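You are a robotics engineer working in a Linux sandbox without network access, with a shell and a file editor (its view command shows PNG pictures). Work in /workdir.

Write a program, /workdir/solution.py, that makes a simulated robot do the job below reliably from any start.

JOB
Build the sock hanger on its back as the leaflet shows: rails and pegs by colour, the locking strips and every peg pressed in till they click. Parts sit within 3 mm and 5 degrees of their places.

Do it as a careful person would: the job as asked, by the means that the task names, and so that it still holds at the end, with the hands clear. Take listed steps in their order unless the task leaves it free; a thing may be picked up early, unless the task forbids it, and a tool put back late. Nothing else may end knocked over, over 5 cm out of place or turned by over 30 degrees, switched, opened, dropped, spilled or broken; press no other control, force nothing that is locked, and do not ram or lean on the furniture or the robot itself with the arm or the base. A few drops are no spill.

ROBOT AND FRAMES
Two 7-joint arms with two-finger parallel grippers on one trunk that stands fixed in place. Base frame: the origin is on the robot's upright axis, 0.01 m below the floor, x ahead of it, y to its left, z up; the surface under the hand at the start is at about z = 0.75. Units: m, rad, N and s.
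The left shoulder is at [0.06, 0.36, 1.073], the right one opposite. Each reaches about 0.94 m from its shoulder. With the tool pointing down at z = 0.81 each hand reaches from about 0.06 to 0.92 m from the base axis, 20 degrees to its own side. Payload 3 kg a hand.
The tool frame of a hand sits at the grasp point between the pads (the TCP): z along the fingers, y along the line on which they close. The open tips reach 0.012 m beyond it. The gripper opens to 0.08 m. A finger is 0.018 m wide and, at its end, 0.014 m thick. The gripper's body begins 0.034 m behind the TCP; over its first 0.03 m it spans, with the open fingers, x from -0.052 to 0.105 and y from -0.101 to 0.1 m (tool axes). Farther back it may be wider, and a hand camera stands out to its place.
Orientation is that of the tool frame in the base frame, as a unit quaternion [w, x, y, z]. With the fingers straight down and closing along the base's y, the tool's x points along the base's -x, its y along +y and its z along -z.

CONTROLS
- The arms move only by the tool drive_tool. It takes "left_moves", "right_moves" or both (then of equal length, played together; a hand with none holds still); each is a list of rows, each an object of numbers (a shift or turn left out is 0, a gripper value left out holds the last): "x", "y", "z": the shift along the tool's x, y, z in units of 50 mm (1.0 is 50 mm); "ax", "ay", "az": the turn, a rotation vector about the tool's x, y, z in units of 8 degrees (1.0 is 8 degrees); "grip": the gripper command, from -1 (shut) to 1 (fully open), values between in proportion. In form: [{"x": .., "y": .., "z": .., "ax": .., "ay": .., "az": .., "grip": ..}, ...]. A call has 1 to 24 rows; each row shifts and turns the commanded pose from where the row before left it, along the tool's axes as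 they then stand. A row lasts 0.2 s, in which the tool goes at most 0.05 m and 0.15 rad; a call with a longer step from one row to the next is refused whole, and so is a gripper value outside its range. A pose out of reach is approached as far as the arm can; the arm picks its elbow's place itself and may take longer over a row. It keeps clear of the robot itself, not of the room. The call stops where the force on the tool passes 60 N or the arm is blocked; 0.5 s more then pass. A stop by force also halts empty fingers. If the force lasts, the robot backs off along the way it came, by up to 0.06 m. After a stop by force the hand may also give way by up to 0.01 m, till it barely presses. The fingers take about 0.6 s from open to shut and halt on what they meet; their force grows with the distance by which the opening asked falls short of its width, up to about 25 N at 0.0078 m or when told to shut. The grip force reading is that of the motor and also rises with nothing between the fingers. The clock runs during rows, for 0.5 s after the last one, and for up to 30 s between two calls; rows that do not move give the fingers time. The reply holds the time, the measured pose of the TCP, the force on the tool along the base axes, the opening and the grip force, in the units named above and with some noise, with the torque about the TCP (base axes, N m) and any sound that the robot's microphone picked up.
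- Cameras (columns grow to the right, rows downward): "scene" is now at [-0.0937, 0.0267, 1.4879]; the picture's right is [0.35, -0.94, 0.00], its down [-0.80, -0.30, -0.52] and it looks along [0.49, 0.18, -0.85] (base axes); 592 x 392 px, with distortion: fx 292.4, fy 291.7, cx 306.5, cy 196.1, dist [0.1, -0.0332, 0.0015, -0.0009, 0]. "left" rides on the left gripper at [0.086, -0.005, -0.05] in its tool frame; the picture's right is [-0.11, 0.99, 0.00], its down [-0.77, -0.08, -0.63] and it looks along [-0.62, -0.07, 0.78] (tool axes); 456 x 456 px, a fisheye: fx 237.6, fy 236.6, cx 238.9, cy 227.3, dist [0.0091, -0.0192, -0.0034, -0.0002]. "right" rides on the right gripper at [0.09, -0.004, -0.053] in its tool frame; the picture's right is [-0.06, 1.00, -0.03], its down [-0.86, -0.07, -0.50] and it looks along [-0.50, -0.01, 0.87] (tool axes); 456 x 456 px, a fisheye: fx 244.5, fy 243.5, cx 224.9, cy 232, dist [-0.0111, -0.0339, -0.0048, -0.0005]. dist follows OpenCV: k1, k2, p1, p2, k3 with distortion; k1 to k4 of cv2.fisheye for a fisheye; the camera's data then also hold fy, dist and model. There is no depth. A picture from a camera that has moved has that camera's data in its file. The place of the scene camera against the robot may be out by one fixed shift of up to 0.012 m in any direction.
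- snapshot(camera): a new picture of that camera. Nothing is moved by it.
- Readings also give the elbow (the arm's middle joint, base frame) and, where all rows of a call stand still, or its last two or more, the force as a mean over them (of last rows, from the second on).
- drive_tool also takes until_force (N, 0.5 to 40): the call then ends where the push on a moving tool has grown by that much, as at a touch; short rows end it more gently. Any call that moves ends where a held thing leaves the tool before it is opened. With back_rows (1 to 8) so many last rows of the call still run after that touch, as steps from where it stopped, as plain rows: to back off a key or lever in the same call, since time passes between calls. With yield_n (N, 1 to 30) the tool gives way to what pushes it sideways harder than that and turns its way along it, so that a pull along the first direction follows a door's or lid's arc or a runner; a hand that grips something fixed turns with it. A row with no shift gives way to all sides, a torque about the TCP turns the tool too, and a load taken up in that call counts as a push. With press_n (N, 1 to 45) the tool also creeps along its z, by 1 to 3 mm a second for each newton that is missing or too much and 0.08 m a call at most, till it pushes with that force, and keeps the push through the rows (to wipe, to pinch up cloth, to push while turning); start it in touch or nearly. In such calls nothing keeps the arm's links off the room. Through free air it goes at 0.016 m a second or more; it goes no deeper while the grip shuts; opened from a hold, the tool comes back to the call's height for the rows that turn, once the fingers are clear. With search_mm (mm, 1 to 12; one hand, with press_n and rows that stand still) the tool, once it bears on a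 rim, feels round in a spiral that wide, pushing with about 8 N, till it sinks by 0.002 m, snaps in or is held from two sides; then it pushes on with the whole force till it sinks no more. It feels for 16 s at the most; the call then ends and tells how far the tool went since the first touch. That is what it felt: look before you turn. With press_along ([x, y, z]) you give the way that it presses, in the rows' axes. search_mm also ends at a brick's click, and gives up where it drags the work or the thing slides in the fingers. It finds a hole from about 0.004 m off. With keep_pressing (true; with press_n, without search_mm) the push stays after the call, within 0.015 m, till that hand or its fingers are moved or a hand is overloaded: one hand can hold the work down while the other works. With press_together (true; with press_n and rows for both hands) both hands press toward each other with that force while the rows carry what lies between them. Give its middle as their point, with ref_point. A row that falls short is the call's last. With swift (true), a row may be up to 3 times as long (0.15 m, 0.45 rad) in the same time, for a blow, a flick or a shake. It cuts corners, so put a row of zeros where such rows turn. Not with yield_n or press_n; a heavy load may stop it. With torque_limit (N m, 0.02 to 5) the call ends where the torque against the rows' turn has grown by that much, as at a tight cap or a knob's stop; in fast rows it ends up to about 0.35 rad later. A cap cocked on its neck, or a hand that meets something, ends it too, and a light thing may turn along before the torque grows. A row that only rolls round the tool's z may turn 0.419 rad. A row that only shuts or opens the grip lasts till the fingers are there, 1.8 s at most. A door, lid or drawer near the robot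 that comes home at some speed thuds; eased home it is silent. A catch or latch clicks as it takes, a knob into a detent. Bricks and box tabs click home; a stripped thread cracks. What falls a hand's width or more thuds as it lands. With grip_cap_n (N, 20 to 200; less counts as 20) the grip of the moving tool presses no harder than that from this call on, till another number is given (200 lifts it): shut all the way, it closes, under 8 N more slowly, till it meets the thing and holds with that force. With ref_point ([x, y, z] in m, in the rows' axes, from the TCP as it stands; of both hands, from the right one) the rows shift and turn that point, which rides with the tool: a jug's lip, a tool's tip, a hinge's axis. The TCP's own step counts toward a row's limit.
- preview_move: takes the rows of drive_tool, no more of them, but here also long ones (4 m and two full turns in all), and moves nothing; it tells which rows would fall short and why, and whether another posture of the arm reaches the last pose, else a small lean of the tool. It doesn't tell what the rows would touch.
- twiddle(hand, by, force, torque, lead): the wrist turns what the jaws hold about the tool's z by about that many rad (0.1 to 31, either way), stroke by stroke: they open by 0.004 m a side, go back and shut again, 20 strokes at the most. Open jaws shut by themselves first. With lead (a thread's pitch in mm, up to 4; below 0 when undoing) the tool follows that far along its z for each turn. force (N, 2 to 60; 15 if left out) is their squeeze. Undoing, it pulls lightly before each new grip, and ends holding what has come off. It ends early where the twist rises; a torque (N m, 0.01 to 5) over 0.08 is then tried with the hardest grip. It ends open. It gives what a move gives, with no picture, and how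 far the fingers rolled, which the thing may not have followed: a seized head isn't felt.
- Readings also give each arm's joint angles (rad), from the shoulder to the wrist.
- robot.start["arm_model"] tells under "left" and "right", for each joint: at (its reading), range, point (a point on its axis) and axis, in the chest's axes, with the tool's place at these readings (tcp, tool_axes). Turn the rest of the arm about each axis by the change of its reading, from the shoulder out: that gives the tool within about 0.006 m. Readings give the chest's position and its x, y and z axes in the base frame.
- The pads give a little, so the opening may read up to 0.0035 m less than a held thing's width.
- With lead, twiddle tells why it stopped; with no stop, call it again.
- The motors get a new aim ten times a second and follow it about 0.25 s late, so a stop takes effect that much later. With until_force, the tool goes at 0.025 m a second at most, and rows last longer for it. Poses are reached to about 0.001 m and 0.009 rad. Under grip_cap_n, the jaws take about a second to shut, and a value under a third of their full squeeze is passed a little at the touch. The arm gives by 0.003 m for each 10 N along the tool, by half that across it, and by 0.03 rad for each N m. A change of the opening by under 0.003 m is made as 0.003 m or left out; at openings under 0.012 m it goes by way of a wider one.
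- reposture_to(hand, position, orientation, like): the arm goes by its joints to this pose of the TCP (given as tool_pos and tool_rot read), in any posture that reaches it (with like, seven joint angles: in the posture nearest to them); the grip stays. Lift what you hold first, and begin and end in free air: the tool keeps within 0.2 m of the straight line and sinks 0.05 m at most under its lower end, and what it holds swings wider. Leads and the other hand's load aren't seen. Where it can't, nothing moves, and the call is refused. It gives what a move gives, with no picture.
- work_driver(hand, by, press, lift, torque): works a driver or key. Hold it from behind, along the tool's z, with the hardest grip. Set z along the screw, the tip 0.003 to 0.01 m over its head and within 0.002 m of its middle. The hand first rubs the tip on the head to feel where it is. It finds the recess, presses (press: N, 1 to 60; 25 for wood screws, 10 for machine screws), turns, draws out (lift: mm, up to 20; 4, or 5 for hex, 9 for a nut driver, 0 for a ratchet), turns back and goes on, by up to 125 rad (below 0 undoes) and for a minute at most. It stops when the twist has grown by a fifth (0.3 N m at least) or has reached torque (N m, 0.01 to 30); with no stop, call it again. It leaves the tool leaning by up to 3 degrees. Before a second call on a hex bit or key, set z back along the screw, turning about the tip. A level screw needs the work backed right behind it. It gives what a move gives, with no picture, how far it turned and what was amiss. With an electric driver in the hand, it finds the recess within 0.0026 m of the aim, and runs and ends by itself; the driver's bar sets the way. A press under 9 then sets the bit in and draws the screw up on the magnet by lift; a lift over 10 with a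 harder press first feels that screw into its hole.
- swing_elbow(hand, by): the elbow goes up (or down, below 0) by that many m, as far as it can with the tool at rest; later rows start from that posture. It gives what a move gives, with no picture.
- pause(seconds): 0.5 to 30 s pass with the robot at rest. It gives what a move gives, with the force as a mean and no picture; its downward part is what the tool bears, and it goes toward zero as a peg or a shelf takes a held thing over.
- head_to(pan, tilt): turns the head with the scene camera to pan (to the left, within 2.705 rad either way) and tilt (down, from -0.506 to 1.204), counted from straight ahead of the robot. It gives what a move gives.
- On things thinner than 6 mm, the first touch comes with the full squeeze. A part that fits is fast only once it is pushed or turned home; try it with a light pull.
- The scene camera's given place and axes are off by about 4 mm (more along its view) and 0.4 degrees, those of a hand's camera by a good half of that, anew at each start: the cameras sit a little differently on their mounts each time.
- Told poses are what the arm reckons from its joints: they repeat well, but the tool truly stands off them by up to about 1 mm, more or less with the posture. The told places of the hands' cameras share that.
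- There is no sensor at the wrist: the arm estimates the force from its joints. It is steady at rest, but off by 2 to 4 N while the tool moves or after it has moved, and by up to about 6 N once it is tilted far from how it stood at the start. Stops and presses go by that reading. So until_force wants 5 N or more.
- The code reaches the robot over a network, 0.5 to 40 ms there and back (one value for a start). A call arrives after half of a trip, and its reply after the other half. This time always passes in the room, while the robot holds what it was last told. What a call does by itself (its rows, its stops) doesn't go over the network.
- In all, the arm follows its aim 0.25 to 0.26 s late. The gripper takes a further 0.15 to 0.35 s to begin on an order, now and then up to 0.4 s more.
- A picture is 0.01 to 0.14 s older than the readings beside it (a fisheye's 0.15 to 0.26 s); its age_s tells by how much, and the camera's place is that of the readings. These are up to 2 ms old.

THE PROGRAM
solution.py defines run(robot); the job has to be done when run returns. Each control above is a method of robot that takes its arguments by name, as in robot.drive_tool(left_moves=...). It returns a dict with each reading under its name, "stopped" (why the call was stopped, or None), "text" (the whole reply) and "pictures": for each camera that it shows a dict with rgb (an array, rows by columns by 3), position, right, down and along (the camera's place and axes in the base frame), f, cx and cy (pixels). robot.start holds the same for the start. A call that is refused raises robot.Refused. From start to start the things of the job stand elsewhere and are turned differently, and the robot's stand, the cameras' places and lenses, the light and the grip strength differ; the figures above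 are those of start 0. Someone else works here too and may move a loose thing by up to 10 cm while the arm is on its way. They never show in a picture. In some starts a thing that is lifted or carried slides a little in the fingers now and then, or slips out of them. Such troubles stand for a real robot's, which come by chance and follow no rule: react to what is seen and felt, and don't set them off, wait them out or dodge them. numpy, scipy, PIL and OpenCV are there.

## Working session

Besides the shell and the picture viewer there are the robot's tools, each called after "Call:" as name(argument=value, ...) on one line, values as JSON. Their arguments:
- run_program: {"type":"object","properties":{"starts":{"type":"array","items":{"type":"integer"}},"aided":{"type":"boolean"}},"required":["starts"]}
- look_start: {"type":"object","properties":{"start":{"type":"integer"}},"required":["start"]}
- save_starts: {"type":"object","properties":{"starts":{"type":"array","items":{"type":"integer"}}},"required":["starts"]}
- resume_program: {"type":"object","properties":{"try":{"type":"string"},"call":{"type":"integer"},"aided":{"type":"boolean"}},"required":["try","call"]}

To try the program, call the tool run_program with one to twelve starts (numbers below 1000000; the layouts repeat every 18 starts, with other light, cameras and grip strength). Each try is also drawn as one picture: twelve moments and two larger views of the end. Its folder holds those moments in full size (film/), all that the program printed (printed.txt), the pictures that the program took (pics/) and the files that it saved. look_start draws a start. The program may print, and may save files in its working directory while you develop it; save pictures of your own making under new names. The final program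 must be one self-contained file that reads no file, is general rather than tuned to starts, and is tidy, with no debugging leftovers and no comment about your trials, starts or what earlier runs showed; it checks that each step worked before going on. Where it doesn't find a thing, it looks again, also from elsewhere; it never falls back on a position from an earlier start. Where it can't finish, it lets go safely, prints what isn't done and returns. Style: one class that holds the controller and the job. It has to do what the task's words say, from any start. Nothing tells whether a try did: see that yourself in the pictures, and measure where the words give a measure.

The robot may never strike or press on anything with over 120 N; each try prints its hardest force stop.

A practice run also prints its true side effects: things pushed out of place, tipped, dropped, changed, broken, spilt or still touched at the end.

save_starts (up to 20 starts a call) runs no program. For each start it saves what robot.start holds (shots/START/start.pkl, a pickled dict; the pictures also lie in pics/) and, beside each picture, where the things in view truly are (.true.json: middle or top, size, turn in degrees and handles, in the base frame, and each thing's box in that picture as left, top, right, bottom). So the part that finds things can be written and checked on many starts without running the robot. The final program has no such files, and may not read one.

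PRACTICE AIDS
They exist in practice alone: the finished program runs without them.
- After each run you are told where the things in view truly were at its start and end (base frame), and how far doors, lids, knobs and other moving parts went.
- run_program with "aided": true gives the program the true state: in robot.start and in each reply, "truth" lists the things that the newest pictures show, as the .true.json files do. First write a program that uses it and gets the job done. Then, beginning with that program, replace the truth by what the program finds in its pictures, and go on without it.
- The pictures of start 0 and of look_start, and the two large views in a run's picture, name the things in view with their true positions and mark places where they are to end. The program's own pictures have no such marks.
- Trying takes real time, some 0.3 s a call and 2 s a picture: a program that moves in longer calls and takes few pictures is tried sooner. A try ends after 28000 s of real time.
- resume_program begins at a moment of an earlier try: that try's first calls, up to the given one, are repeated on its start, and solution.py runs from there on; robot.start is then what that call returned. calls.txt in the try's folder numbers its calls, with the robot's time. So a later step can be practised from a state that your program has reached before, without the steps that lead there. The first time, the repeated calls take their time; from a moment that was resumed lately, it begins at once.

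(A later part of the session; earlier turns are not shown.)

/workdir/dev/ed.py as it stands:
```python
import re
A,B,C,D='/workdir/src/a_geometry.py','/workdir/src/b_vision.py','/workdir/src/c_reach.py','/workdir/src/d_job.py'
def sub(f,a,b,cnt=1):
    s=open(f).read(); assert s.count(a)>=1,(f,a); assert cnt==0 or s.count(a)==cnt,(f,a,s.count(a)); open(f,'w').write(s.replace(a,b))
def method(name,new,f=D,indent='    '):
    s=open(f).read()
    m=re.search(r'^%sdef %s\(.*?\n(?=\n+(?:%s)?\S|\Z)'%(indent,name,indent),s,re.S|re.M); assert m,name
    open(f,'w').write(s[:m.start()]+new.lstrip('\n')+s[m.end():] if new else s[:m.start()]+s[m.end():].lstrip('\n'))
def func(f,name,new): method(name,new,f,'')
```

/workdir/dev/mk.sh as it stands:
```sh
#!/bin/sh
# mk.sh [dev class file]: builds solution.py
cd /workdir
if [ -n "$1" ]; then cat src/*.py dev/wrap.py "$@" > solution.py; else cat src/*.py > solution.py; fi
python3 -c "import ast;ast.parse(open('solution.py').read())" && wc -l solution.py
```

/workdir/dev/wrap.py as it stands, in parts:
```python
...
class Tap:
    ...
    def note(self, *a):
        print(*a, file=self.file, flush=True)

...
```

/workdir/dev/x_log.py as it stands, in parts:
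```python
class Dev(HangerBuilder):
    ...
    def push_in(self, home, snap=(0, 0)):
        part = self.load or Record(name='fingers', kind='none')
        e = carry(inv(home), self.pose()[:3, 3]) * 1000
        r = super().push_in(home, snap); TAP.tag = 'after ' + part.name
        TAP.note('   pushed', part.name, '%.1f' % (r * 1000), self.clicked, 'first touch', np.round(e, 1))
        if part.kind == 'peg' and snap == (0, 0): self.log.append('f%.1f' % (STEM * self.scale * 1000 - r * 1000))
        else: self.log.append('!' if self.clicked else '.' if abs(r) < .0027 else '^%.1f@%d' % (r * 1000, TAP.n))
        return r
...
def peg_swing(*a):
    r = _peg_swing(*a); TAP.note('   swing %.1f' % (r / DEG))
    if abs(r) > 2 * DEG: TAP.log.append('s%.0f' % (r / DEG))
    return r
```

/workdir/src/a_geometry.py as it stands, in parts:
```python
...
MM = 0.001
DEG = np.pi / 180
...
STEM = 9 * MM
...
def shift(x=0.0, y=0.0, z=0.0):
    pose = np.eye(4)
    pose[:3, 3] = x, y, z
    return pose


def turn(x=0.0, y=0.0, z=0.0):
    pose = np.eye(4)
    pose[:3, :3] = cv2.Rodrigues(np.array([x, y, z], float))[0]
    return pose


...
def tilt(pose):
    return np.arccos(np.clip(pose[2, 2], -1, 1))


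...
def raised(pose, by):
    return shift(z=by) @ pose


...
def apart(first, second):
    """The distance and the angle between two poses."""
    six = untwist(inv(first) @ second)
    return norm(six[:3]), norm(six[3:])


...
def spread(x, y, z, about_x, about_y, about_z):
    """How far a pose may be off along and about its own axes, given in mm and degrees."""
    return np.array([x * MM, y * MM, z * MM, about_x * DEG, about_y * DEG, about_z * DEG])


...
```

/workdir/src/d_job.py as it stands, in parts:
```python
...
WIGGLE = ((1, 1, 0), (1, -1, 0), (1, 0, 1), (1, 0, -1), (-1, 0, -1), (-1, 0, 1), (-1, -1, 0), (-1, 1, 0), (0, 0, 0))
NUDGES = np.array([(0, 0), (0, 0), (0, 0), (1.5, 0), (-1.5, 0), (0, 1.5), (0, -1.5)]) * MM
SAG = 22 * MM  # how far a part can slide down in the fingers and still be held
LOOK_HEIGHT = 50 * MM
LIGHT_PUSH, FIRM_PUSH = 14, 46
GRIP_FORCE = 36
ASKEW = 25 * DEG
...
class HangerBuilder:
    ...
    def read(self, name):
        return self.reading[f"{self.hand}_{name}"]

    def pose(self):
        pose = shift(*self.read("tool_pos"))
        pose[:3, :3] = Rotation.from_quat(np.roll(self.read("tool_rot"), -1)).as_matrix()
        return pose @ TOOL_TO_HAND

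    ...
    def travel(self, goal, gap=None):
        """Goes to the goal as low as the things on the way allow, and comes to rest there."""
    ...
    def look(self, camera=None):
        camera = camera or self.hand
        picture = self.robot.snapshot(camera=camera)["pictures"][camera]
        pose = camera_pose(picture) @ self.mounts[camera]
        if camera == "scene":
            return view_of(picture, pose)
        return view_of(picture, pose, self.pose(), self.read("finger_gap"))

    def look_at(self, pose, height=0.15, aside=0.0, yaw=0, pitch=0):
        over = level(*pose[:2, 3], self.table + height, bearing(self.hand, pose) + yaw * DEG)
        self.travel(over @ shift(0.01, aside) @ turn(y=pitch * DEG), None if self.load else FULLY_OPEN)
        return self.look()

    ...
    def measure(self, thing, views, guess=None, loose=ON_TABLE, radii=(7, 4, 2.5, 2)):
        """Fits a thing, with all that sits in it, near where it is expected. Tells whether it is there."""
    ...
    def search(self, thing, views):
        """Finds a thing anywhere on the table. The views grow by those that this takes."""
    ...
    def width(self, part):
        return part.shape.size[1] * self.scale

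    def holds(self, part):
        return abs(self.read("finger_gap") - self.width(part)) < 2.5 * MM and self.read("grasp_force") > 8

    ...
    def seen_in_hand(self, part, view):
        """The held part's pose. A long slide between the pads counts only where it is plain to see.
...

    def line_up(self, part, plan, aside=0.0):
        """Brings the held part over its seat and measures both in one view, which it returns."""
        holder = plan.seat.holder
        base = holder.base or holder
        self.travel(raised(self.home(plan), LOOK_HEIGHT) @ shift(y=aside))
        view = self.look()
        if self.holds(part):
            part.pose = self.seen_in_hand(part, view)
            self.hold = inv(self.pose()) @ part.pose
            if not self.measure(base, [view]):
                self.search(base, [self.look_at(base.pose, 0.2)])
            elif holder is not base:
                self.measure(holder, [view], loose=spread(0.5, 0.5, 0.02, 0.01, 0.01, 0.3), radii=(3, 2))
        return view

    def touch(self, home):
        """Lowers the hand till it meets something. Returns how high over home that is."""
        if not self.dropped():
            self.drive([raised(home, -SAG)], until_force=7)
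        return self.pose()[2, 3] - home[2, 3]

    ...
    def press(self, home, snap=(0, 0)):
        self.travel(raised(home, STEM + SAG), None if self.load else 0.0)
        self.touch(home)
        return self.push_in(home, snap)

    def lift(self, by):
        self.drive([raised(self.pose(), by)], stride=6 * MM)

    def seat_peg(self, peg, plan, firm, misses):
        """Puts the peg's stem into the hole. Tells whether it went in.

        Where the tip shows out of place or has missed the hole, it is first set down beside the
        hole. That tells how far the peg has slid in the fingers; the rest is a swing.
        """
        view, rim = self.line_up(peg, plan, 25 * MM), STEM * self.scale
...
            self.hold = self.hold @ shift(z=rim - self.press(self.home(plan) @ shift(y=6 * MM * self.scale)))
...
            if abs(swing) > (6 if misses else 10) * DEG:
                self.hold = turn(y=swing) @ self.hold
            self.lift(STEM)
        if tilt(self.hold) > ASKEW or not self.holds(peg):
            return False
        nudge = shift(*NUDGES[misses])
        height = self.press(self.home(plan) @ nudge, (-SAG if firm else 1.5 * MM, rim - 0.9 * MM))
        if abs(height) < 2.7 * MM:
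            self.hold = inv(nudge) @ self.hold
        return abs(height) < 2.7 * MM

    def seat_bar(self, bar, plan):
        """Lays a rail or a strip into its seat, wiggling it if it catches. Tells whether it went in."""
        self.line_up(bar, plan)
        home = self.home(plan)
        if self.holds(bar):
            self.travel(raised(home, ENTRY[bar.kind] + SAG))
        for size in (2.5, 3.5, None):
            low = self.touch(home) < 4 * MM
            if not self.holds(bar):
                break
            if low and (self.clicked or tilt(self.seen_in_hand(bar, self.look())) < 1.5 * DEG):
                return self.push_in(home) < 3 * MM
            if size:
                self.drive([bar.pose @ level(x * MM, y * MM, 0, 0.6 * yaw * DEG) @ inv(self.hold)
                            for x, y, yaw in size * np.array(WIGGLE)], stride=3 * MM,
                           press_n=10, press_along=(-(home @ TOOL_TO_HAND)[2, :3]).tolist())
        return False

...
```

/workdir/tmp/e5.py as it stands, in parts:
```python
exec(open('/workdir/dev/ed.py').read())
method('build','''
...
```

```bash
cd /workdir && grep -n "pushed green" runs/025_start58/trace.txt runs/025_start68/trace.txt; awk '/^[0-9]/{n=$1} /pushed green/{print FILENAME,n,$0}' runs/025_start58/trace.txt runs/025_start68/trace.txt;  python3 dev/tr.py 025_start76 437 34
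```

```text
runs/025_start58/trace.txt:215:   pushed green rail 0.1 False first touch [ 0.2  0.2 -0.2]
runs/025_start58/trace.txt:1049:   pushed green peg 3 -1.2 False first touch [ 0.3 -0.4  6.5]
runs/025_start58/trace.txt:1088:   pushed green peg 3 -2.0 False first touch [-0.2  0.7  7.1]
runs/025_start58/trace.txt:1121:   pushed green peg 3 -1.9 True first touch [ 1.  -0.6  5.8]
runs/025_start58/trace.txt:1164:   pushed green peg 2 -2.3 True first touch [0.1 0.7 7.1]
runs/025_start58/trace.txt:1203:   pushed green peg 12 -0.0 True first touch [-0.3  0.1  5.6]
runs/025_start68/trace.txt:215:   pushed green rail -0.6 False first touch [ 0.4 -0.2 -0.5]
runs/025_start68/trace.txt:722:   pushed green peg 2 0.4 True first touch [ 0.  -0.6  7.8]
runs/025_start68/trace.txt:758:   pushed green peg 9 0.8 False first touch [-0.1  0.7  1.2]
runs/025_start68/trace.txt:808:   pushed green peg 9 -4.4 True first touch [-0.1 -0.4  7.1]
runs/025_start68/trace.txt:857:   pushed green peg 6 -3.5 True first touch [ 0.9 -0.9  8.1]
runs/025_start58/trace.txt 81    pushed green rail 0.1 False first touch [ 0.2  0.2 -0.2]
runs/025_start58/trace.txt 481    pushed green peg 3 -1.2 False first touch [ 0.3 -0.4  6.5]
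runs/025_start58/trace.txt 498    pushed green peg 3 -2.0 False first touch [-0.2  0.7  7.1]
runs/025_start58/trace.txt 512    pushed green peg 3 -1.9 True first touch [ 1.  -0.6  5.8]
runs/025_start58/trace.txt 533    pushed green peg 2 -2.3 True first touch [0.1 0.7 7.1]
runs/025_start58/trace.txt 552    pushed green peg 12 -0.0 True first touch [-0.3  0.1  5.6]
runs/025_start68/trace.txt 82    pushed green rail -0.6 False first touch [ 0.4 -0.2 -0.5]
runs/025_start68/trace.txt 325    pushed green peg 2 0.4 True first touch [ 0.  -0.6  7.8]
runs/025_start68/trace.txt 343    pushed green peg 9 0.8 False first touch [-0.1  0.7  1.2]
runs/025_start68/trace.txt 369    pushed green peg 9 -4.4 True first touch [-0.1 -0.4  7.1]
runs/025_start68/trace.txt 393    pushed green peg 6 -3.5 True first touch [ 0.9 -0.9  8.1]
437 r 1 {'grip_cap_n': 36} 504.3 -476.2 785.8 y 30.3 L-0.3 0.1 F [0.2 1.4 3.1] g11.5 32.3 
438 r 3 504.6 -476.5 800.6 y 30.3 L-0.3 0.1 F [0.2 0.4 1.9] g11.5 32.7  | [0.5 0.5 0.3] t0/0.0
439 r 12 488.0 -225.3 842.2 y -17.6 L-0.1 0.3 F [0.0 1.2 2.3] g11.5 32.5  | [1.1 -0.1 -0.3] t0/0.4
440 snapshot right #72 line pink peg 11
 fit pink peg 1 v 1 at [488. -225.2 797.1] -17.6 d [0.02 0.12 0.04 -0.61 0.01 0.24] sup 0.04 share 0.68 n 80
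 fit white frame 18 v 1 at [510.6 -150. 734.2] -17.7 d [-0.71 -0.06 0.49 -0.11 -0.08 -0.09] sup 0.85 share 0.89 n 448
 fit pink rail 1 v 1 at [478.8 -248.8 741.8] -17.8 d [0.04 0.37 0. -0. -0. -0.15] sup 0.99 share 1.00 n 42
 hold changed [0.02 0.12 0.04 -0.61 0.01 0.24]
 swing -0.5
441 r 6 478.7 -249.5 822.1 y -17.9 L-0.1 0.3 F [-0.4 2.0 2.6] g11.5 32.6  | [1.3 -0.3 -0.3] t0/0.5
442 r 2 uf7 479.4 -248.2 798.3 y -17.9 L-0.2 0.3 F [-2.0 1.7 3.8] g11.5 32.8 STOP  | [0.7 -0.8 -0.5] t0/0.6
443 r 2 479.0 -249.2 798.1 y -17.6 L0.6 0.6 F [-2.0 2.0 11.2] g11.5 31.9  | [0.8 0.1 -0.3] t1/0.6
444 r 2 479.0 -249.1 798.0 y -17.6 L0.5 0.4 F [-3.4 2.9 16.6] g11.5 31.7  | [0.8 0. -0.2] t1/0.4
445 r 2 479.1 -249.1 797.9 y -17.6 L0.5 0.3 F [-4.5 2.0 22.0] g11.5 32.2  | [0.7 -0. -0.1] t1/0.4
446 r 2 479.3 -248.8 797.7 y -18.2 L0.2 0.4 F [-3.3 1.3 29.0] g11.5 31.9  | [0.6 -0.3 0.1] t0/0.4
447 r 2 479.5 -248.8 797.6 y -17.7 L0.1 0.4 F [-4.5 1.9 34.0] g11.5 31.5  | [1.4 -0. 0.2] t0/0.4
448 r 2 479.2 -249.0 797.3 y -17.8 L0.6 -0.0 F [-4.4 0.9 39.5] g11.5 31.8  | [0.6 -0.1 0.5] t1/0.3
449 r 2 479.5 -249.0 797.2 y -17.9 L0.5 0.3 F [-5.3 0.3 47.5] g11.5 32.4  | [0.4 -0.2 0.6] t1/0.4
450 r 3 479.4 -250.2 797.4 y -17.9 L0.8 0.6 F [-1.6 2.2 5.3] g11.5 32.1  | [0.4 -0.1 0.4] t1/0.8
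 pushed pink peg 11 5.9 False first touch [0.2 1.1 7.]
451 r 2 479.1 -250.2 805.5 y -17.9 L0.8 0.6 F [-0.2 1.5 1.6] g11.5 31.8  | [0.7 0. 0.3] t1/0.8
452 r 7 486.5 -224.9 841.9 y -17.5 L0.4 0.6 F [0.0 1.2 1.0] g11.5 32.4  | [0.4 -0.3 -0.1] t1/0.6
453 snapshot right #73 line pink peg 11
 fit pink peg 1 v 1 at [486.3 -224.4 796.9] -17.6 d [0.01 0.02 0.01 0.04 0. -0.16] sup 0.05 share 0.62 n 80
 fit white frame 18 v 1 at [510.6 -150.3 734.1] -17.7 d [0.09 -0.31 0.38 -0.09 -0.1 -0.05] sup 0.83 share 0.87 n 447
 fit pink rail 1 v 1 at [478.6 -249.8 741.8] -17.8 d [0.15 -0.65 0. 0. -0. -0.01] sup 0.86 share 0.98 n 44
 hold changed [0.01 0.02 0.01 0.04 0. -0.16]
454 r 6 480.1 -245.1 822.2 y -17.8 L0.4 0.2 F [0.1 -0.3 3.8] g11.5 32.3  | [0.7 0. 0.6] t1/0.2
455 r 2 uf7 481.0 -245.5 799.4 y -17.8 L-0.1 0.1 F [-0.1 -1.1 3.4] g11.5 32.7 STOP  | [0.9 -0.4 0.4] t0/0.4
456 r 2 480.9 -244.2 799.3 y -17.8 L0.2 0.5 F [-0.3 -3.5 12.0] g11.5 32.2  | [0.9 0.2 0.5] t1/0.5
457 r 2 480.7 -244.3 799.3 y -17.4 L0.6 0.4 F [-2.0 -2.6 16.8] g11.5 32.1  | [0.4 -1. 0.5] t1/0.5
458 r 1 480.6 -243.3 799.3 y -17.4 L0.6 0.6 F [-0.8 0.5 2.9] g11.5 32.2  | [0.2 0. 0.5] t1/0.6
 pushed pink peg 11 8.0 False first touch [0.8 -0.7 8.1]
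 swing 0.2
459 r 2 480.5 -244.2 808.0 y -17.4 L0.6 0.6 F [-0.7 0.6 3.1] g11.5 32.3  | [0.3 -0. -0.9] t1/0.6
460 r 6 478.5 -250.0 821.7 y -17.6 L0.4 0.6 F [0.5 -1.3 2.1] g11.5 32.3  | [0.4 -0.2 -0.6] t1/0.6
461 r 2 uf7 479.4 -249.7 797.7 y -17.6 L0.4 0.5 F [-1.3 0.8 2.2] g11.5 32.2 STOP  | [0.6 -0.4 -0.6] t1/0.5
462 r 2 479.0 -249.2 797.6 y -17.5 L-0.0 0.1 F [-1.2 0.4 6.7] g11.5 32.1  | [0.7 0.2 -0.5] t0/0.3
463 r 2 478.7 -249.8 797.4 y -17.8 L0.6 0.3 F [-3.5 2.5 15.3] g11.5 32.0  | [1.2 -0.2 -0.3] t1/0.5
464 r 2 478.9 -250.0 797.4 y -17.8 L0.4 0.5 F [-3.9 3.7 19.6] g11.5 32.3  | [1. -0. -0.3] t1/0.5
465 r 2 479.0 -249.9 797.3 y -17.8 L0.3 0.3 F [-5.6 3.4 25.3] g11.5 32.2  | [0.8 -0.1 -0.2] t1/0.2
466 r 2 479.1 -249.8 797.1 y -17.2 L0.2 0.1 F [-4.9 1.7 32.9] g11.5 32.7  | [0.8 -0.2 0.] t1/0.1
467 r 2 478.8 -249.8 792.4 y -17.8 L0.2 0.1 F [-0.9 1.7 21.0] g11.5 32.1  | [1. -0.1 -0.3] t1/0.1
468 r 2 479.2 -250.1 790.4 y -17.7 L0.5 0.5 F [-3.2 2.6 27.3] g11.5 32.7 {'heard': 'snap'} | [0.6 -0. -0.3] t1/0.6
469 r 2 478.9 -250.1 790.5 y -17.6 L0.4 0.5 F [-1.9 0.2 1.5] g11.5 32.6  | [0.9 0.1 -0.4] t1/0.5
 pushed pink peg 11 -0.2 True first touch [0.5 0.6 7.1]
470 r 1 478.9 -250.2 790.5 y -17.6 L0.4 0.5 F [-1.8 0.0 0.5] g19.6 0.1 
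```

```bash
cd /workdir && python3 dev/tr.py 025_start58 485 14;  python3 dev/tr.py 025_start68 382 12; python3 dev/tr.py 025_start65 478 11
```

```text
485 r 6 492.0 -159.5 823.7 y -18.5 L0.1 0.1 F [1.8 2.4 -0.6] g11.6 32.4  | [-2.1 -0.7 -0.1] t1/0.3
486 r 2 uf7 492.3 -158.8 799.1 y -18.4 L-0.0 0.1 F [-0.4 1.0 1.3] g11.6 32.5 STOP  | [-2.5 -0.5 -0.5] t1/0.4
487 r 2 492.6 -160.3 798.1 y -18.5 L0.5 0.1 F [1.3 0.0 2.9] g11.6 32.4  | [-1.7 -0.8 -0.5] t1/0.3
488 r 2 492.8 -159.7 797.9 y -18.5 L0.4 0.3 F [1.3 -0.5 9.1] g11.6 33.3  | [-1.9 -0.5 -0.3] t0/0.5
489 r 2 493.0 -159.6 797.7 y -18.5 L0.5 0.2 F [1.3 -0.4 17.1] g11.6 32.6  | [-2.1 -0.7 -0.1] t1/0.4
490 r 2 490.4 -159.0 790.8 y -18.5 L-0.0 0.1 F [1.3 -0.9 6.3] g11.6 33.4  | [-2.6 -0.3 -0.2] t0/0.4
491 r 2 491.9 -159.0 790.7 y -18.5 L0.1 0.4 F [-1.6 -0.8 14.2] g11.6 33.1  | [-2.1 -0.2 -0.1] t0/0.6
492 r 2 492.2 -158.9 790.7 y -18.4 L0.1 0.4 F [-3.3 -0.4 19.4] g11.6 33.1  | [-2.4 -0.3 -0.1] t0/0.6
493 r 2 492.5 -159.3 790.5 y -18.4 L0.8 0.2 F [-4.7 1.4 24.6] g11.6 32.6  | [-2.5 -1.1 0.1] t0/0.6
494 r 2 492.6 -158.9 790.5 y -18.4 L0.3 0.2 F [-5.4 0.0 32.4] g11.6 32.8  | [-1.8 -0.2 0.1] t0/0.3
495 r 2 492.6 -159.1 790.4 y -18.4 L0.5 0.1 F [-6.7 1.1 37.2] g11.6 33.0  | [-1.9 -0. 0.2] t0/0.3
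496 r 2 492.7 -159.1 790.2 y -18.4 L0.5 -0.2 F [-6.8 0.1 45.0] g11.6 33.0  | [-1.7 -1. 0.4] t0/0.2
497 r 2 493.3 -159.3 790.0 y -18.4 L0.4 0.4 F [-6.8 1.1 49.6] g11.6 32.6  | [-2.3 -1. 0.6] t1/0.6
498 r 4 492.5 -160.5 790.0 y -18.4 L0.7 0.6 F [0.1 -1.2 2.1] g11.6 32.4  | [-2.8 0. 0.6] t1/0.8
 pushed green peg 3 -2.0 False first touch [-0.2 0.7 7.1]
382 l 2 580.1 206.0 820.8 y 0.5 L0.1 -0.3 F [-1.1 -1.2 7.1] g12.0 30.7  | [-0.7 -1.3 0.3] t0/0.3
383 l 2 579.9 205.7 820.7 y 0.9 L0.5 -0.6 F [-1.7 -1.0 13.3] g12.0 30.8  | [-0.6 -1.1 0.4] t0/0.4
384 l 2 580.3 205.6 820.6 y 0.3 L0.6 -0.2 F [-1.8 0.6 16.3] g12.0 30.8  | [0.1 -1.1 0.5] t0/0.2
385 l 2 580.2 205.6 820.6 y 0.3 L0.5 -0.5 F [-1.7 0.6 22.0] g12.0 30.4  | [0.2 -1. 0.5] t0/0.2
386 l 2 580.3 205.6 820.5 y 0.3 L0.6 -0.5 F [-2.9 0.8 26.4] g12.0 30.5  | [0.1 -1.1 -0.4] t0/0.3
387 l 2 580.4 205.4 820.5 y 0.8 L0.7 -0.5 F [-2.8 0.3 29.2] g12.0 30.4  | [-0. -0.9 -0.4] t1/0.4
388 l 2 580.2 205.6 820.4 y 0.8 L0.3 -0.9 F [-1.6 0.8 34.9] g12.0 30.4  | [0. -1. -0.3] t0/0.7
389 l 2 580.9 205.4 820.3 y 0.5 L0.5 -0.2 F [-2.8 -0.6 37.6] g12.0 30.3  | [-0.5 -0.8 -0.2] t1/0.0
390 l 2 580.7 205.5 820.1 y 0.5 L0.5 -0.7 F [-2.8 -1.2 41.0] g12.0 30.3  | [-0.4 -0.9 -0.] t0/0.5
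391 l 2 581.0 205.1 819.0 y 0.5 L0.6 -0.6 F [-1.8 0.2 45.3] g12.3 30.3  | [-0.7 -0.5 1.1] t1/0.4
392 l 2 578.3 206.3 809.3 y 0.6 L0.3 -0.2 F [2.3 -1.9 31.5] g12.0 30.6 {'heard': 'snap'} | [0.1 -0.7 3.8] t0/0.1
393 l 3 578.0 207.6 809.5 y 0.6 L0.0 -0.0 F [0.4 -2.7 1.6] g12.0 30.3  | [0.5 -0.9 3.6] t0/0.5
 pushed green peg 6 -3.5 True first touch [0.9 -0.9 8.1]
478 r 2 645.2 7.8 797.0 y 14.0 L0.4 -0.3 F [0.7 2.8 5.1] g11.5 33.6  | [-1.8 0.9 -0.3] t1/0.3
479 r 2 645.6 7.6 796.3 y 14.0 L0.1 -0.0 F [0.1 2.0 8.0] g11.5 33.1  | [-1.5 0.6 -0.5] t0/0.1
480 r 2 645.8 7.9 795.7 y 14.5 L0.1 -0.1 F [-1.6 0.5 12.6] g11.5 33.0  | [-1.2 0.8 -0.9] t0/0.1
481 r 2 645.9 7.9 795.7 y 14.5 L0.2 -0.1 F [-1.3 1.1 16.5] g11.5 33.6  | [-1.1 0.8 -0.9] t0/0.0
482 r 2 645.9 7.9 795.6 y 13.9 L0.4 -0.3 F [-1.2 0.4 21.2] g11.5 33.2  | [-1.1 0.9 -0.8] t0/0.3
483 r 2 645.7 8.3 793.8 y 14.4 L0.1 -0.0 F [0.4 1.9 21.4] g11.5 33.1  | [-1.2 1.2 -1.] t0/0.1
484 r 2 645.7 8.4 793.7 y 14.4 L0.1 -0.1 F [-0.7 0.7 26.4] g11.5 33.4  | [-1.4 0.4 -0.9] t0/0.1
485 r 2 645.7 8.3 793.3 y 14.4 L0.2 -0.1 F [-1.8 0.9 29.5] g11.5 32.9  | [-1.4 0.3 -0.5] t0/0.0
486 r 2 645.7 8.2 793.0 y 13.9 L0.6 -0.1 F [-1.4 1.1 32.9] g11.5 33.2  | [-1.2 1.2 -0.2] t1/0.4
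487 r 2 645.0 7.6 786.2 y 14.4 L-0.1 0.1 F [-0.1 3.4 24.5] g11.5 33.0 {'heard': 'snap'} | [-1.1 0.5 2.6] t0/0.4
488 r 3 643.9 6.8 786.3 y 14.4 L0.1 -0.0 F [0.3 2.2 2.3] g11.5 32.8  | [-1.1 0.7 2.5] t0/0.1
 pushed pink peg 6 -2.8 True first touch [1.2 0.7 8.6]
```

```bash
cd /workdir && cat > tmp/prof.py <<'EOF'
import re,glob,sys
for r in sys.argv[1:]:
    L=open(f'/workdir/runs/{r}/trace.txt').read().split('\n');seq=[];print(r)
    for l in L:
        m=re.search(r', (\S+)\] yaw.*F \[(\S+), (\S+), (\S+)\]',l)
        if 'until_force' in l: seq=[]
        if m: seq.append((float(m[1])*1e3,float(m[4]),'snap' in l))
        m=re.search(r'pushed (\w)\w* peg.* (\S+) (True|False) first',l)
        if m: print(' ',m[1],m[2],' '.join('%.1f/%.0f%s'%(z-seq[-1][0],f,'!'*s) for z,f,s in seq[1:-1]))
EOF
python3 tmp/prof.py 025_start58 025_start67 025_start68
```

```text
025_start58
  b -0.5 0.0/4 -0.1/10 -0.2/13 -0.2/18
  b -1.2 6.7/3 6.7/7 6.2/11 6.0/17 5.0/19 5.0/21 4.8/28 2.6/27 -0.2/27!
  b -0.6 6.6/3 6.6/7 6.3/13 6.3/16 4.8/20 4.7/23 4.6/29 2.6/28 -0.3/28!
  b -1.6 7.4/5 7.3/11 7.0/15 6.7/19 6.5/25 4.3/24 4.2/28 2.6/29 -0.2/29!
  y -0.8 0.1/4 0.0/10 0.0/14
  y -1.2 7.0/4 1.6/-1 -0.1/1 -0.1/6 -0.2/12 -0.2/17
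  y 5.0 0.9/4 0.7/8 0.3/15 0.1/19 0.0/24 0.0/30 -0.1/35 -0.3/39 -0.4/46 -0.5/50
  y 6.7 -0.1/7 -0.1/11 -0.1/15
  y 3.4 1.2/8 0.9/14 0.9/18 0.9/26 0.8/32 0.6/38 0.5/44 -0.2/46
  y 3.5 0.0/7 -0.1/15
  y 8.5 0.1/5 0.1/12 0.0/18
  y 8.6 -0.1/8 -0.1/12 -0.2/18
  y 8.4 0.0/7 0.0/12 -0.1/18
  y 8.7 0.0/8 -0.1/13 -0.2/18
  y -0.3 7.7/5 7.3/11 6.7/16 6.7/22 6.6/26 6.5/34 6.3/40 -0.2/29!
  y -0.7 4.2/1 2.0/1 -0.1/3 -0.1/8 -0.2/14
  y -0.3 7.0/4 6.8/12 6.8/16 6.7/19 6.5/26 6.1/30 6.0/35 -0.2/26!
  y -0.6 6.8/5 6.7/9 6.6/15 5.4/17 5.0/23 4.1/25 4.0/29 -0.1/27!
  g -1.2 6.6/2 3.3/0 0.5/0 0.0/6 0.0/10 -0.1/18
  g -2.0 8.1/3 7.9/9 7.7/17 0.8/6 0.7/14 0.7/19 0.5/25 0.5/32 0.4/37 0.2/45 0.0/50
  g -1.9 7.3/5 7.0/8 6.8/14 6.6/20 6.5/25 6.5/30 1.5/24 0.0/27!
  g -2.3 8.2/5 8.0/13 7.7/17 7.4/23 7.2/28 7.1/34 7.0/42 -0.3/28!
  g -0.0 5.3/6 5.0/10 4.6/15 4.5/20 2.3/20 -0.2/20!
  p -0.2 0.2/3 0.2/12 0.1/18
  p -0.4 4.3/-1 1.7/-1 0.0/3 -0.1/9 -0.2/18
  p -0.4 5.1/3 5.0/12 4.1/21 3.0/22 2.9/33 -0.7/27!
  p -0.7 7.4/7 7.2/12 6.2/17 5.3/21 4.9/25 4.1/31 -0.2/25!
  p 0.8 5.1/4 5.0/12 4.9/18 4.0/24 3.1/28 0.0/26!
025_start67
  b 21.0 0.2/4 -0.1/10 -0.1/14
  b -0.1 6.4/4 1.7/1 -0.1/2 -0.1/8 -0.1/11 -0.2/18
  b -0.4 -0.3/8 -0.3/12 -0.3/17
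  b -0.3 5.9/5 4.6/8 2.1/9 -0.1/9!
  b -0.5 4.1/0 1.5/0 0.1/4 0.1/8 0.0/13 -0.1/16
  b 0.4 5.1/5 3.5/6 0.0/5!
  b -0.5 6.5/4 5.4/8 4.8/12 4.4/15 0.1/14!
  y -0.9 -0.1/4 -0.2/12 -0.2/17
  y -0.6 7.0/7 6.7/10 4.1/8 0.0/7!
  y -0.5 0.0/7 -0.1/9 -0.1/13 -0.2/18
  y -0.9 5.6/5 4.6/9 3.8/11 -0.1/6!
  y -0.7 6.8/5 6.7/8 5.3/8 4.7/11 4.0/14 -0.3/12!
  g 0.2 6.3/3 6.2/8 4.4/8 4.0/12 0.0/10!
  g 0.0 0.0/3 0.0/9 -0.1/13 -0.1/18
  g -0.1 7.0/4 6.6/8 4.2/8 0.0/6!
  g 2.1 
  p -0.0 0.0/3 0.0/8 -0.1/11 -0.2/17
  p 0.6 5.2/2 4.6/4 3.3/8 0.0/5!
  p -0.2 0.3/4 0.2/9 0.0/12 -0.1/18
  p 0.1 5.7/1 5.4/6 4.8/9 3.8/14 -0.2/10!
  p -0.1 6.6/4 4.7/5 3.8/8 0.0/5!
025_start68
  b -0.5 -0.1/4 -0.1/10 -0.2/14 -0.2/20
  b -0.7 -0.1/6 -0.1/11 -0.1/15
  b -0.7 6.5/6 6.0/10 4.9/14 4.4/18 3.7/20 -0.2/18!
  b -0.1 0.0/5 0.0/11 -0.1/15
  b -0.1 5.0/3 5.0/9 4.6/12 4.2/16 3.4/20 -0.4/18!
  b 0.8 4.0/4 3.9/7 3.9/13 3.4/15 2.4/20 -0.2/17!
  y 0.4 0.0/3 -0.1/9 -0.1/13 -0.2/18
  y -2.5 9.8/5 9.7/10 9.6/14 9.5/20 9.4/24 9.4/30 9.3/33 9.0/37 8.9/42 -0.2/30!
  y 1.2 4.3/2 4.2/9 4.0/13 3.5/18 3.0/20 -0.4/18!
  y 0.1 7.1/8 7.0/12 6.9/16 6.9/22 6.8/26 6.7/32 -0.2/22!
  g 0.4 6.9/6 6.8/10 6.2/11 5.4/14 5.0/18 4.1/23 3.8/26 -0.2/23!
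  g 0.8 0.3/4 -0.1/7 -0.1/12 -0.1/16
  g -4.4 11.2/6 11.2/12 10.9/16 10.9/21 10.8/24 10.7/29 10.7/32 10.6/38 10.6/41 9.9/44 -0.2/30!
  g -3.5 11.3/7 11.2/13 11.1/16 11.1/22 11.0/26 11.0/29 10.9/35 10.8/38 10.6/41 9.5/45 -0.2/32!
  p -0.9 6.2/5 5.1/9 4.4/11 3.9/15 1.6/14 -0.2/18!
  p -0.9 -0.1/5 -0.1/10 -0.2/14
  p -1.2 4.3/3 4.3/7 4.2/12 3.5/16 1.6/16 -0.1/16!
  p 26.1 0.0/6 -0.1/10 -0.1/13 -0.2/18
  p -0.0 7.6/5 7.6/9 7.5/13 7.5/18 7.4/21 7.3/26 7.2/30 -0.2/21!
```

```bash
cd /workdir && cat > tmp/e6.py <<'EOF'
exec(open('/workdir/dev/ed.py').read())
sub(D,'''NUDGES = np.array([(0, 0), (0, 0), (0, 0), (1.5, 0), (-1.5, 0), (0, 1.5), (0, -1.5)]) * MM
SAG = 22 * MM''','''NUDGES = [turn(y=swing * DEG) @ shift(y=y * MM) for swing, y in (
    (0, 0), (0, 0), (1.8, 0), (-1.8, 0), (0, 1.3), (0, -1.3), (3.8, 0), (-3.8, 0))]
SAG = 28 * MM''')
sub(D,'LIGHT_PUSH, FIRM_PUSH = 14, 46','LIGHT_PUSH, FIRM_PUSH = 14, 49')
method('line_up','''
    def line_up(self, part, plan, aside=0.0):
        """Brings the held part over its seat and measures both in one view, which it returns."""
        holder = plan.seat.holder
        base = holder.base or holder
        for _ in range(2):
            self.travel(raised(self.home(plan), LOOK_HEIGHT) @ shift(y=aside))
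            if not self.holds(part):
                return None
            view, expected = self.look(), base.pose
            part.pose = self.seen_in_hand(part, view)
            self.hold = inv(self.pose()) @ part.pose
            if not self.measure(base, [view]):
                self.search(base, [self.look_at(base.pose, 0.2)])
            elif apart(base.pose, expected)[0] < 6 * MM:
                break
        if holder is not base:
            self.measure(holder, [view], loose=spread(0.5, 0.5, 0.02, 0.01, 0.01, 0.3), radii=(3, 2))
        return view
''')
method('seat_peg','''
    def seat_peg(self, peg, plan, firm, misses):
        """Puts the peg's stem into the hole. Tells whether it went in.

        Where the tip shows out of place or has missed the hole, it is first set down beside the
        hole. That tells how far the peg has slid in the fingers; the rest is a swing.
        """
        view, rim = self.line_up(peg, plan, 25 * MM), STEM * self.scale
        if self.holds(peg) and (misses or abs(peg_swing(view, peg.colour, self.hold, self.scale)) > 7 * DEG):
            self.hold = self.hold @ shift(z=rim - self.press(self.home(plan) @ shift(y=6 * MM * self.scale)))
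            swing = peg_swing(view, peg.colour, self.hold, self.scale)
            if abs(swing) > (6 if misses else 10) * DEG:
                self.hold = turn(y=swing) @ self.hold
            self.lift(STEM)
        if tilt(self.hold) > ASKEW or not self.holds(peg):
            return False
        home, snap = self.home(plan) @ NUDGES[misses], (-SAG if firm else 1.5 * MM, rim - 0.9 * MM)
        height = self.press(home, snap)
        for x in (0.9 * MM, -0.9 * MM):
            if DOWN < height < snap[1] and not self.clicked:  # jammed in the mouth of the hole
                self.drive([raised(home, height + 2 * MM) @ shift(x)])
                height = self.push_in(home @ shift(x), snap)
        if abs(height) < DOWN:
            self.hold = inv(raised(home, height)) @ self.home(plan) @ self.hold
        return abs(height) < DOWN
''')
sub(D,'''LOOK_HEIGHT = 50 * MM
''','''DOWN = 2.7 * MM  # how near its full depth a part is felt when it is in
LOOK_HEIGHT = 50 * MM
''')
sub(D,'return self.push_in(home) < 3 * MM','return self.push_in(home) < DOWN')
EOF
python3 tmp/e6.py
cat > dev/x_fault.py <<'EOF'


_Logged = Dev


class Dev(_Logged):
    """Lets go of parts on the way, to try the recovery."""
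    KINDS, CHANCE, MOST = @KINDS@, @CHANCE@, @MOST@
    STEPS = @STEPS@
    def build(self):
        self.rng = np.random.default_rng(int(np.asarray(self.reading['pictures']['scene']['rgb']).sum()) + @SEED@)
        self.fuse, self.drops = None, 0
        super().build()
    def find_seats(self, views):
        super().find_seats(views)
        self.steps = self.steps[:self.STEPS]
    def install(self, part, seats):
        self.fuse = None
        if part.kind in self.KINDS and self.rng.random() < self.CHANCE and self.drops < self.MOST:
            self.fuse = self.rng.uniform(0.0, 1.25)
        super().install(part, seats)
    def drive(self, way=(), gap=None, *a, **k):
        if self.load and self.fuse is not None and len(way) > 3:
            n = min(len(way), 1 + int(self.fuse * (len(way) - 2)))
            self.fuse, self.drops = None, self.drops + 1
            way = list(way[:n])
            if self.load.kind != 'peg' and self.rng.random() < 0.4:
                way[-1] = raised(way[-1], 0.05) @ turn(x=self.rng.choice([-1, 1]) * 50 * DEG)
                way.insert(-1, raised(way[-2] if n > 1 else self.pose(), 0.05))
            super().drive(way, gap, *a, **k)
            super().drive(gap=self.width(self.load) + 4 * MM)
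            super().drive(gap=0.0)
            self.log.append('<DROP@%d>' % TAP.n); TAP.note('<DROP>')
            return 'the held thing left the tool'
        return super().drive(way, gap, *a, **k)
EOF
cat > dev/mkf.sh <<'EOF'
#!/bin/sh
# mkf.sh kinds chance most steps seed
cd /workdir
sed "s/@KINDS@/'$1'/; s/@CHANCE@/$2/; s/@MOST@/$3/; s/@STEPS@/$4/; s/@SEED@/${5:-0}/" dev/x_fault.py > tmp/x_fault.py
sh dev/mk.sh dev/x_log.py tmp/x_fault.py
EOF
sh dev/mkf.sh "rail strip" 0.8 6 2
```

```text
1600 solution.py
```

Call:
run_program(starts=[72,73,74,75], aided=true)

```text
start 72: the program ran to its end; ended at 316 s after 146 calls; force stops 0; side effects: none; picture: runs/026_start72/film.png
truly, at the start (base frame, m): hanger frame middle [0.444, 0.271, 0.764], turned -76.0 degrees; blue rail middle [0.282, 0.266, 0.757], turned 6.0 degrees; yellow rail middle [0.416, 0.62, 0.757], turned -85.0 degrees; green rail middle [0.393, 0.782, 0.757], turned 108.0 degrees; pink rail middle [0.311, 0.468, 0.757], turned -82.0 degrees; blue swivel peg middle [0.411, -0.103, 0.795], turned 29.0 degrees; blue swivel peg middle [0.468, -0.09, 0.795], turned 70.0 degrees; blue swivel peg middle [0.514, -0.025, 0.795], turned -180.0 degrees; yellow swivel peg middle [0.537, -0.129, 0.795], turned 77.0 degrees; yellow swivel peg middle [0.388, 0.001, 0.795], turned 52.0 degrees; yellow swivel peg middle [0.445, 0.014, 0.795], turned -91.0 degrees; green swivel peg middle [0.502, 0.027, 0.795], turned 25.0 degrees; green swivel peg middle [0.456, -0.038, 0.795], turned 104.0 degrees; green swivel peg middle [0.525, -0.077, 0.795], turned -5.0 degrees; pink swivel peg middle [0.399, -0.051, 0.795], turned -168.0 degrees; pink swivel peg middle [0.422, -0.155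, 0.795], turned 166.0 degrees
truly, at the end (base frame, m): hanger frame middle [0.444, 0.271, 0.764], turned -76.0 degrees; blue rail middle [0.282, 0.266, 0.757], turned 6.0 degrees; yellow rail middle [0.435, 0.308, 0.765], turned -76.0 degrees; green rail middle [0.457, 0.198, 0.77], turned 145.0 degrees; pink rail middle [0.307, 0.478, 0.757], turned -73.0 degrees; blue swivel peg middle [0.411, -0.103, 0.795], turned 29.0 degrees; blue swivel peg middle [0.468, -0.09, 0.795], turned 70.0 degrees; blue swivel peg middle [0.514, -0.025, 0.795], turned -180.0 degrees; yellow swivel peg middle [0.537, -0.129, 0.795], turned 77.0 degrees; yellow swivel peg middle [0.388, 0.001, 0.795], turned 52.0 degrees; yellow swivel peg middle [0.445, 0.014, 0.795], turned -91.0 degrees; green swivel peg middle [0.502, 0.027, 0.795], turned 25.0 degrees; green swivel peg middle [0.456, -0.038, 0.795], turned 104.0 degrees; green swivel peg middle [0.525, -0.077, 0.795], turned -5.0 degrees; pink swivel peg middle [0.399, -0.051, 0.795], turned -168.0 degrees; pink swivel peg middle [0.422, -0.155, 0.795], turned 166.0 degrees
Stopped: there is no room to lay the green rail down. Not put in: a blue rail, a green rail, a pink rail, a orange strip, a orange strip.
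s1.065 G31  yRl<DROP@56>(LOST@56)(face 0 t2 z26)l. gRl<DROP@90>(LOST@90)(face 2 t0 z-0)lH{kick@114 z-3 t13}(h 0 -2 p0)wwwwww(down@140)(down@140) tilts 37,

start 73: the program ran to its end; ended at 2382 s after 820 calls; force stops 0; side effects: none; picture: runs/026_start73/film.png
truly, at the start (base frame, m): hanger frame middle [0.561, 0.07, 0.763], turned -83.0 degrees; blue rail middle [0.7, 0.14, 0.756], turned -1.0 degrees; yellow rail middle [0.43, 0.105, 0.756], turned -176.0 degrees; green rail middle [0.667, 0.524, 0.756], turned -46.0 degrees; pink rail middle [0.57, 0.326, 0.756], turned -98.0 degrees; blue swivel peg middle [0.714, -0.176, 0.791], turned 82.0 degrees; blue swivel peg middle [0.6, -0.147, 0.791], turned -168.0 degrees; blue swivel peg middle [0.539, -0.223, 0.791], turned 63.0 degrees; yellow swivel peg middle [0.57, -0.185, 0.791], turned 65.0 degrees; yellow swivel peg middle [0.672, -0.143, 0.791], turned 117.0 degrees; yellow swivel peg middle [0.683, -0.214, 0.791], turned 147.0 degrees; green swivel peg middle [0.642, -0.181, 0.791], turned 86.0 degrees; green swivel peg middle [0.611, -0.219, 0.791], turned 176.0 degrees; green swivel peg middle [0.623, -0.29, 0.791], turned -58.0 degrees; pink swivel peg middle [0.63, -0.11, 0.791], turned -147.0 degrees; pink swivel peg middle [0.653, -0.252, 0.791], turned -165.0 degrees
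truly, at the end (base frame, m): 
Stopped: the blue rail won't go home. Not put in: a blue rail, a pink rail, a orange strip, a orange strip.
s0.970 G48  gRl<DROP@55>(LOST@55)(face 0 t0 z8)l. yRl<DROP@89>(LOST@89)(face 0 t1 z7)l. bRl<DROP@123>(LOST@123)(face 2 t8 z11)lH(LOST@145)<thud@146>(face 2 t10 z14)r(hand over failed@169)(down@169)(LOST@173)(face 2 t1 z-4)r(down@186)(LOST@190)(face 1 t8 z-2)(LOST@199)(face 2 t4 z-0)?r(hand over failed@221)(down@221)(LOST@225)(face 2 t3 z1)r(hand over failed@250)(down@250)(LOST@254)(face 1 t8 z-3)r(hand over failed@276)(down@276)(LOST@280)(face 1 t0 z-3)r(hand over failed@304)(down@304)(LOST@308)(face 1 t4 z-2)r(hand over failed@330)(down@330)(LOST@334)(face 2 t3 z-3)r(hand over failed@356)(down@356)(LOST@360)(face 2 t3 z-3)r(hand over failed@382)(down@382)(LOST@386)(face 1 t6 z-3)(LOST@395)(face 2 t5 z-4)?r(hand over failed@417)(down@417)(LOST@421)(face 1 t6 z-3)r(hand over failed@443)(down@443)(LOST@447)(face 2 t6 z-3)r(hand over failed@469)(down@469)(LOST@473)(face 3 t2 z-2)(LOST@482)(face 1 t4 z-3)?r(hand over failed@506)(down@506)(LOST@510)(face 2 t2 z-4)r(hand over failed@534)(down@534)(LOST@538)(face 1 t18 z-3)(LOST@547)(face 2 t9 z-2)?r(hand over failed@572)(down@572)(LOST@576)(face 2 t5 z0)r(hand over failed@600)(down@600)(LOST@604)(face 1 t0 z-4)(LOST@618)(face 2 t4 z-3)?r(hand over failed@642)(down@642)(LOST@646)(face 1 t0 z-3)r(hand over failed@670)(down@670)(LOST@674)(face 2 t4 z-4)r(hand over failed@698)(down@698)(LOST@702)(face 1 t6 z-3)r(hand over failed@724)(down@724)(LOST@728)(face 2 t0 z-1)r(hand over failed@752)(down@752)(LOST@756)(face 2 t7 z1)r(hand over failed@778)(down@778)(LOST@782)(face 1 t3 z-2)r(hand over failed@806)(down@806)(LOST@810)(face 2 t5 z-4) tilts

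start 74: the program ran to its end; ended at 1450 s after 567 calls; force stops 0; side effects: sa yellow rail on the floor; picture: runs/026_start74/film.png
truly, at the start (base frame, m): hanger frame middle [0.671, 0.154, 0.753], turned 88.0 degrees; blue rail middle [0.62, 0.418, 0.747], turned 109.0 degrees; yellow rail middle [0.831, 0.146, 0.747], turned 2.0 degrees; green rail middle [0.594, 0.489, 0.747], turned -84.0 degrees; pink rail middle [0.504, 0.189, 0.747], turned -166.0 degrees; blue swivel peg middle [0.566, -0.205, 0.783], turned -54.0 degrees; blue swivel peg middle [0.536, -0.245, 0.783], turned 131.0 degrees; blue swivel peg middle [0.641, -0.197, 0.783], turned -123.0 degrees; yellow swivel peg middle [0.491, -0.213, 0.783], turned -73.0 degrees; yellow swivel peg middle [0.521, -0.172, 0.783], turned -57.0 degrees; yellow swivel peg middle [0.596, -0.164, 0.783], turned 164.0 degrees; green swivel peg middle [0.551, -0.131, 0.783], turned 67.0 degrees; green swivel peg middle [0.581, -0.09, 0.783], turned -88.0 degrees; green swivel peg middle [0.625, -0.123, 0.783], turned 30.0 degrees; pink swivel peg middle [0.67, -0.156, 0.783], turned 117.0 degrees; pink swivel peg middle [0.611, -0.237, 0.783], turned -11.0 degrees
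truly, at the end (base frame, m): hanger frame middle [0.671, 0.146, 0.753], turned 86.0 degrees; blue rail middle [0.664, 0.036, 0.755], turned 86.0 degrees; yellow rail middle [0.293, -0.207, 0.007], turned 65.0 degrees; green rail middle [0.674, 0.182, 0.755], turned -94.0 degrees; pink rail middle [0.679, 0.255, 0.755], turned -94.0 degrees; blue swivel peg middle [0.566, -0.205, 0.783], turned -54.0 degrees; blue swivel peg middle [0.536, -0.245, 0.783], turned 131.0 degrees; blue swivel peg middle [0.641, -0.197, 0.783], turned -123.0 degrees; yellow swivel peg middle [0.491, -0.213, 0.783], turned -73.0 degrees; yellow swivel peg middle [0.521, -0.172, 0.783], turned -57.0 degrees; yellow swivel peg middle [0.596, -0.164, 0.783], turned 164.0 degrees; green swivel peg middle [0.551, -0.131, 0.783], turned 67.0 degrees; green swivel peg middle [0.581, -0.09, 0.783], turned -88.0 degrees; green swivel peg middle [0.625, -0.123, 0.783], turned 30.0 degrees; pink swivel peg middle [0.67, -0.156, 0.783], turned 117.0 degrees; pink swivel peg middle [0.611, -0.237, 0.783], turned -11.0 degrees
Stopped: the yellow rail is nowhere to be seen. Not put in: a yellow rail, a orange strip, a orange strip.
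s1.007 G34  gRl<DROP@55>(LOST@55)(face 1 t2 z-2)l(down@68)(LOST@72)(face 0 t1 z1)l. bR(LOST@104)(face 0 t0 z0)?(LOST@117)(face 0 t3 z-1)?l<DROP@133>(LOST@133)(face 1 t0 z12)lH{kick@157 z-2 t6}(h 3 -1 p-0)w. pRl<DROP@185>(LOST@185)(face 0 t13 z17){kick@198 z-0 t15}lw. yRl<DROP@221>(LOST@221)(face 1 t17 z9)lH{kick@244 z-2 t90}(LOST@244)(face 2 t8 z11)(LOST@258)(face 1 t12 z23)?(LOST@272)(face 1 t0 z-3)?(LOST@286)(face 1 t0 z-2)?(LOST@300)(face 3 t0 z-0)?(LOST@314)(face 3 t0 z0)?(LOST@328)(face 3 t0 z1)?(LOST@342)(face 3 t0 z2)?(LOST@356)(face 1 t0 z-2)?(LOST@370)(face 1 t0 z1)?(LOST@384)(face 1 t0 z-2)?(LOST@398)(face 1 t10 z18)?(LOST@412)(face 3 t0 z2)?(LOST@426)(face 1 t11 z23)?(LOST@440)(face 1 t7 z13)?lH{kick@465 z0 t179}.(LOST@477)(face 1 t2 z8)(LOST@486)(face 2 t6 z10)?(LOST@495)(face 2 t5 z10)?(LOST@511)(face 2 t5 z10)??rH(LOST@535)<thud@536> tilts

start 75: the program ran to its end; ended at 2872 s after 932 calls; force stops 0; side effects: none; picture: runs/026_start75/film.png
truly, at the start (base frame, m): hanger frame middle [0.477, 0.004, 0.754], turned 88.0 degrees; blue rail middle [0.501, 0.206, 0.747], turned -81.0 degrees; yellow rail middle [0.436, 0.292, 0.747], turned -95.0 degrees; green rail middle [0.48, 0.38, 0.747], turned -102.0 degrees; pink rail middle [0.625, -0.015, 0.747], turned -7.0 degrees; blue swivel peg middle [0.566, -0.378, 0.781], turned 137.0 degrees; blue swivel peg middle [0.492, -0.247, 0.781], turned 106.0 degrees; blue swivel peg middle [0.609, -0.323, 0.781], turned -129.0 degrees; yellow swivel peg middle [0.499, -0.293, 0.781], turned -44.0 degrees; yellow swivel peg middle [0.601, -0.276, 0.781], turned -82.0 degrees; yellow swivel peg middle [0.55, -0.285, 0.781], turned 77.0 degrees; green swivel peg middle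 [0.558, -0.331, 0.781], turned -81.0 degrees; green swivel peg middle [0.617, -0.369, 0.781], turned 107.0 degrees; green swivel peg middle [0.543, -0.239, 0.781], turned 61.0 degrees; pink swivel peg middle [0.594, -0.23, 0.781], turned 71.0 degrees; pink swivel peg middle [0.507, -0.34, 0.781], turned -132.0 degrees
truly, at the end (base frame, m): hanger frame middle [0.512, 0.011, 0.754], turned 89.0 degrees; blue rail middle [0.501, 0.206, 0.747], turned -81.0 degrees; yellow rail middle [0.511, -0.023, 0.755], turned -91.0 degrees; green rail middle [0.437, 0.293, 0.747], turned 85.0 degrees; pink rail middle [0.626, -0.015, 0.747], turned -6.0 degrees; blue swivel peg middle [0.566, -0.378, 0.781], turned 137.0 degrees; blue swivel peg middle [0.492, -0.247, 0.781], turned 106.0 degrees; blue swivel peg middle [0.609, -0.323, 0.781], turned -129.0 degrees; yellow swivel peg middle [0.499, -0.293, 0.781], turned -44.0 degrees; yellow swivel peg middle [0.601, -0.276, 0.781], turned -82.0 degrees; yellow swivel peg middle [0.55, -0.285, 0.781], turned 77.0 degrees; green swivel peg middle [0.558, -0.331, 0.781], turned -81.0 degrees; green swivel peg middle [0.617, -0.369, 0.781], turned 107.0 degrees; green swivel peg middle [0.543, -0.239, 0.781], turned 61.0 degrees; pink swivel peg middle [0.594, -0.23, 0.781], turned 71.0 degrees; pink swivel peg middle [0.507, -0.34, 0.781], turned -132.0 degrees
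Stopped: the green rail won't go home. Not put in: a pink rail, a green rail, a blue rail, a orange strip, a orange strip.
s0.940 G49  yRl<DROP@55>(LOST@55)(face 2 t1 z19)lH{kick@78 z0 t180}(h 72 -5 p1)ww{slid@89 -1 6 t179}(h -3 12 p-4)ww{slid@101 -1 10 t176}(h -69 9 p-12)ww(down@112)(LOST@116)(face 1 t0 z-3)r(hand over failed@139)(down@139)(LOST@144)(face 1 t0 z-4)(LOST@153)(face 2 t8 z-2)?rH(LOST@175)<thud@176>(face 0 t0 z21)l. gRl<DROP@210>(LOST@210)(face 1 t0 z4)(LOST@219)(face 1 t4 z4)?(LOST@228)(face 1 t4 z3)?(LOST@237)(face 1 t0 z4)?l(hand over failed@260)(down@260)(LOST@265)(face 2 t0 z3)l(hand over failed@288)(down@288)(LOST@293)(face 2 t0 z4)l(hand over failed@316)(down@316)(LOST@321)(face 1 t0 z3)l(hand over failed@344)(down@344)(LOST@349)(face 1 t0 z3)l(hand over failed@372)(down@372)(LOST@377)(face 2 t2 z4)l(hand over failed@400)(down@400)(LOST@405)(face 1 t0 z3)l(hand over failed@428)(down@428)(LOST@433)(face 2 t0 z4)l(hand over failed@456)(down@456)(LOST@461)(face 2 t0 z3)l(hand over failed@484)(down@484)(LOST@489)(face 1 t2 z2)l(hand over failed@512)(down@512)(LOST@517)(face 1 t3 z4)l(hand over failed@540)(down@540)(LOST@545)(face 1 t2 z3)l(hand over failed@568)(down@568)(LOST@573)(face 2 t0 z5)l(hand over failed@596)(down@596)(LOST@601)(face 1 t2 z3)l(hand over failed@624)(down@624)(LOST@629)(face 1 t0 z3)l(hand over failed@652)(down@652)(LOST@657)(face 2 t0 z3)l(hand over failed@680)(down@680)(LOST@685)(face 2 t0 z5)(LOST@709)(face 1 t0 z3)?l(hand over failed@732)(down@732)(LOST@737)(face 2 t0 z3)(LOST@746)(face 2 t0 z3)?l(hand over failed@769)(down@769)(LOST@774)(face 1 t0 z2)l(hand over failed@797)(down@797)(LOST@802)(face 1 t0 z2)l(hand over failed@825)(down@825)(LOST@830)(face 2 t0 z3)(LOST@839)(face 1 t0 z4)?l(hand over failed@862)(down@862)(LOST@867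)(face 2 t0 z2)l(hand over failed@890)(down@890)(LOST@895)(face 1 t0 z3)l(hand over failed@918)(down@918)(LOST@923)(face 1 t0 z3) tilts 180,
```

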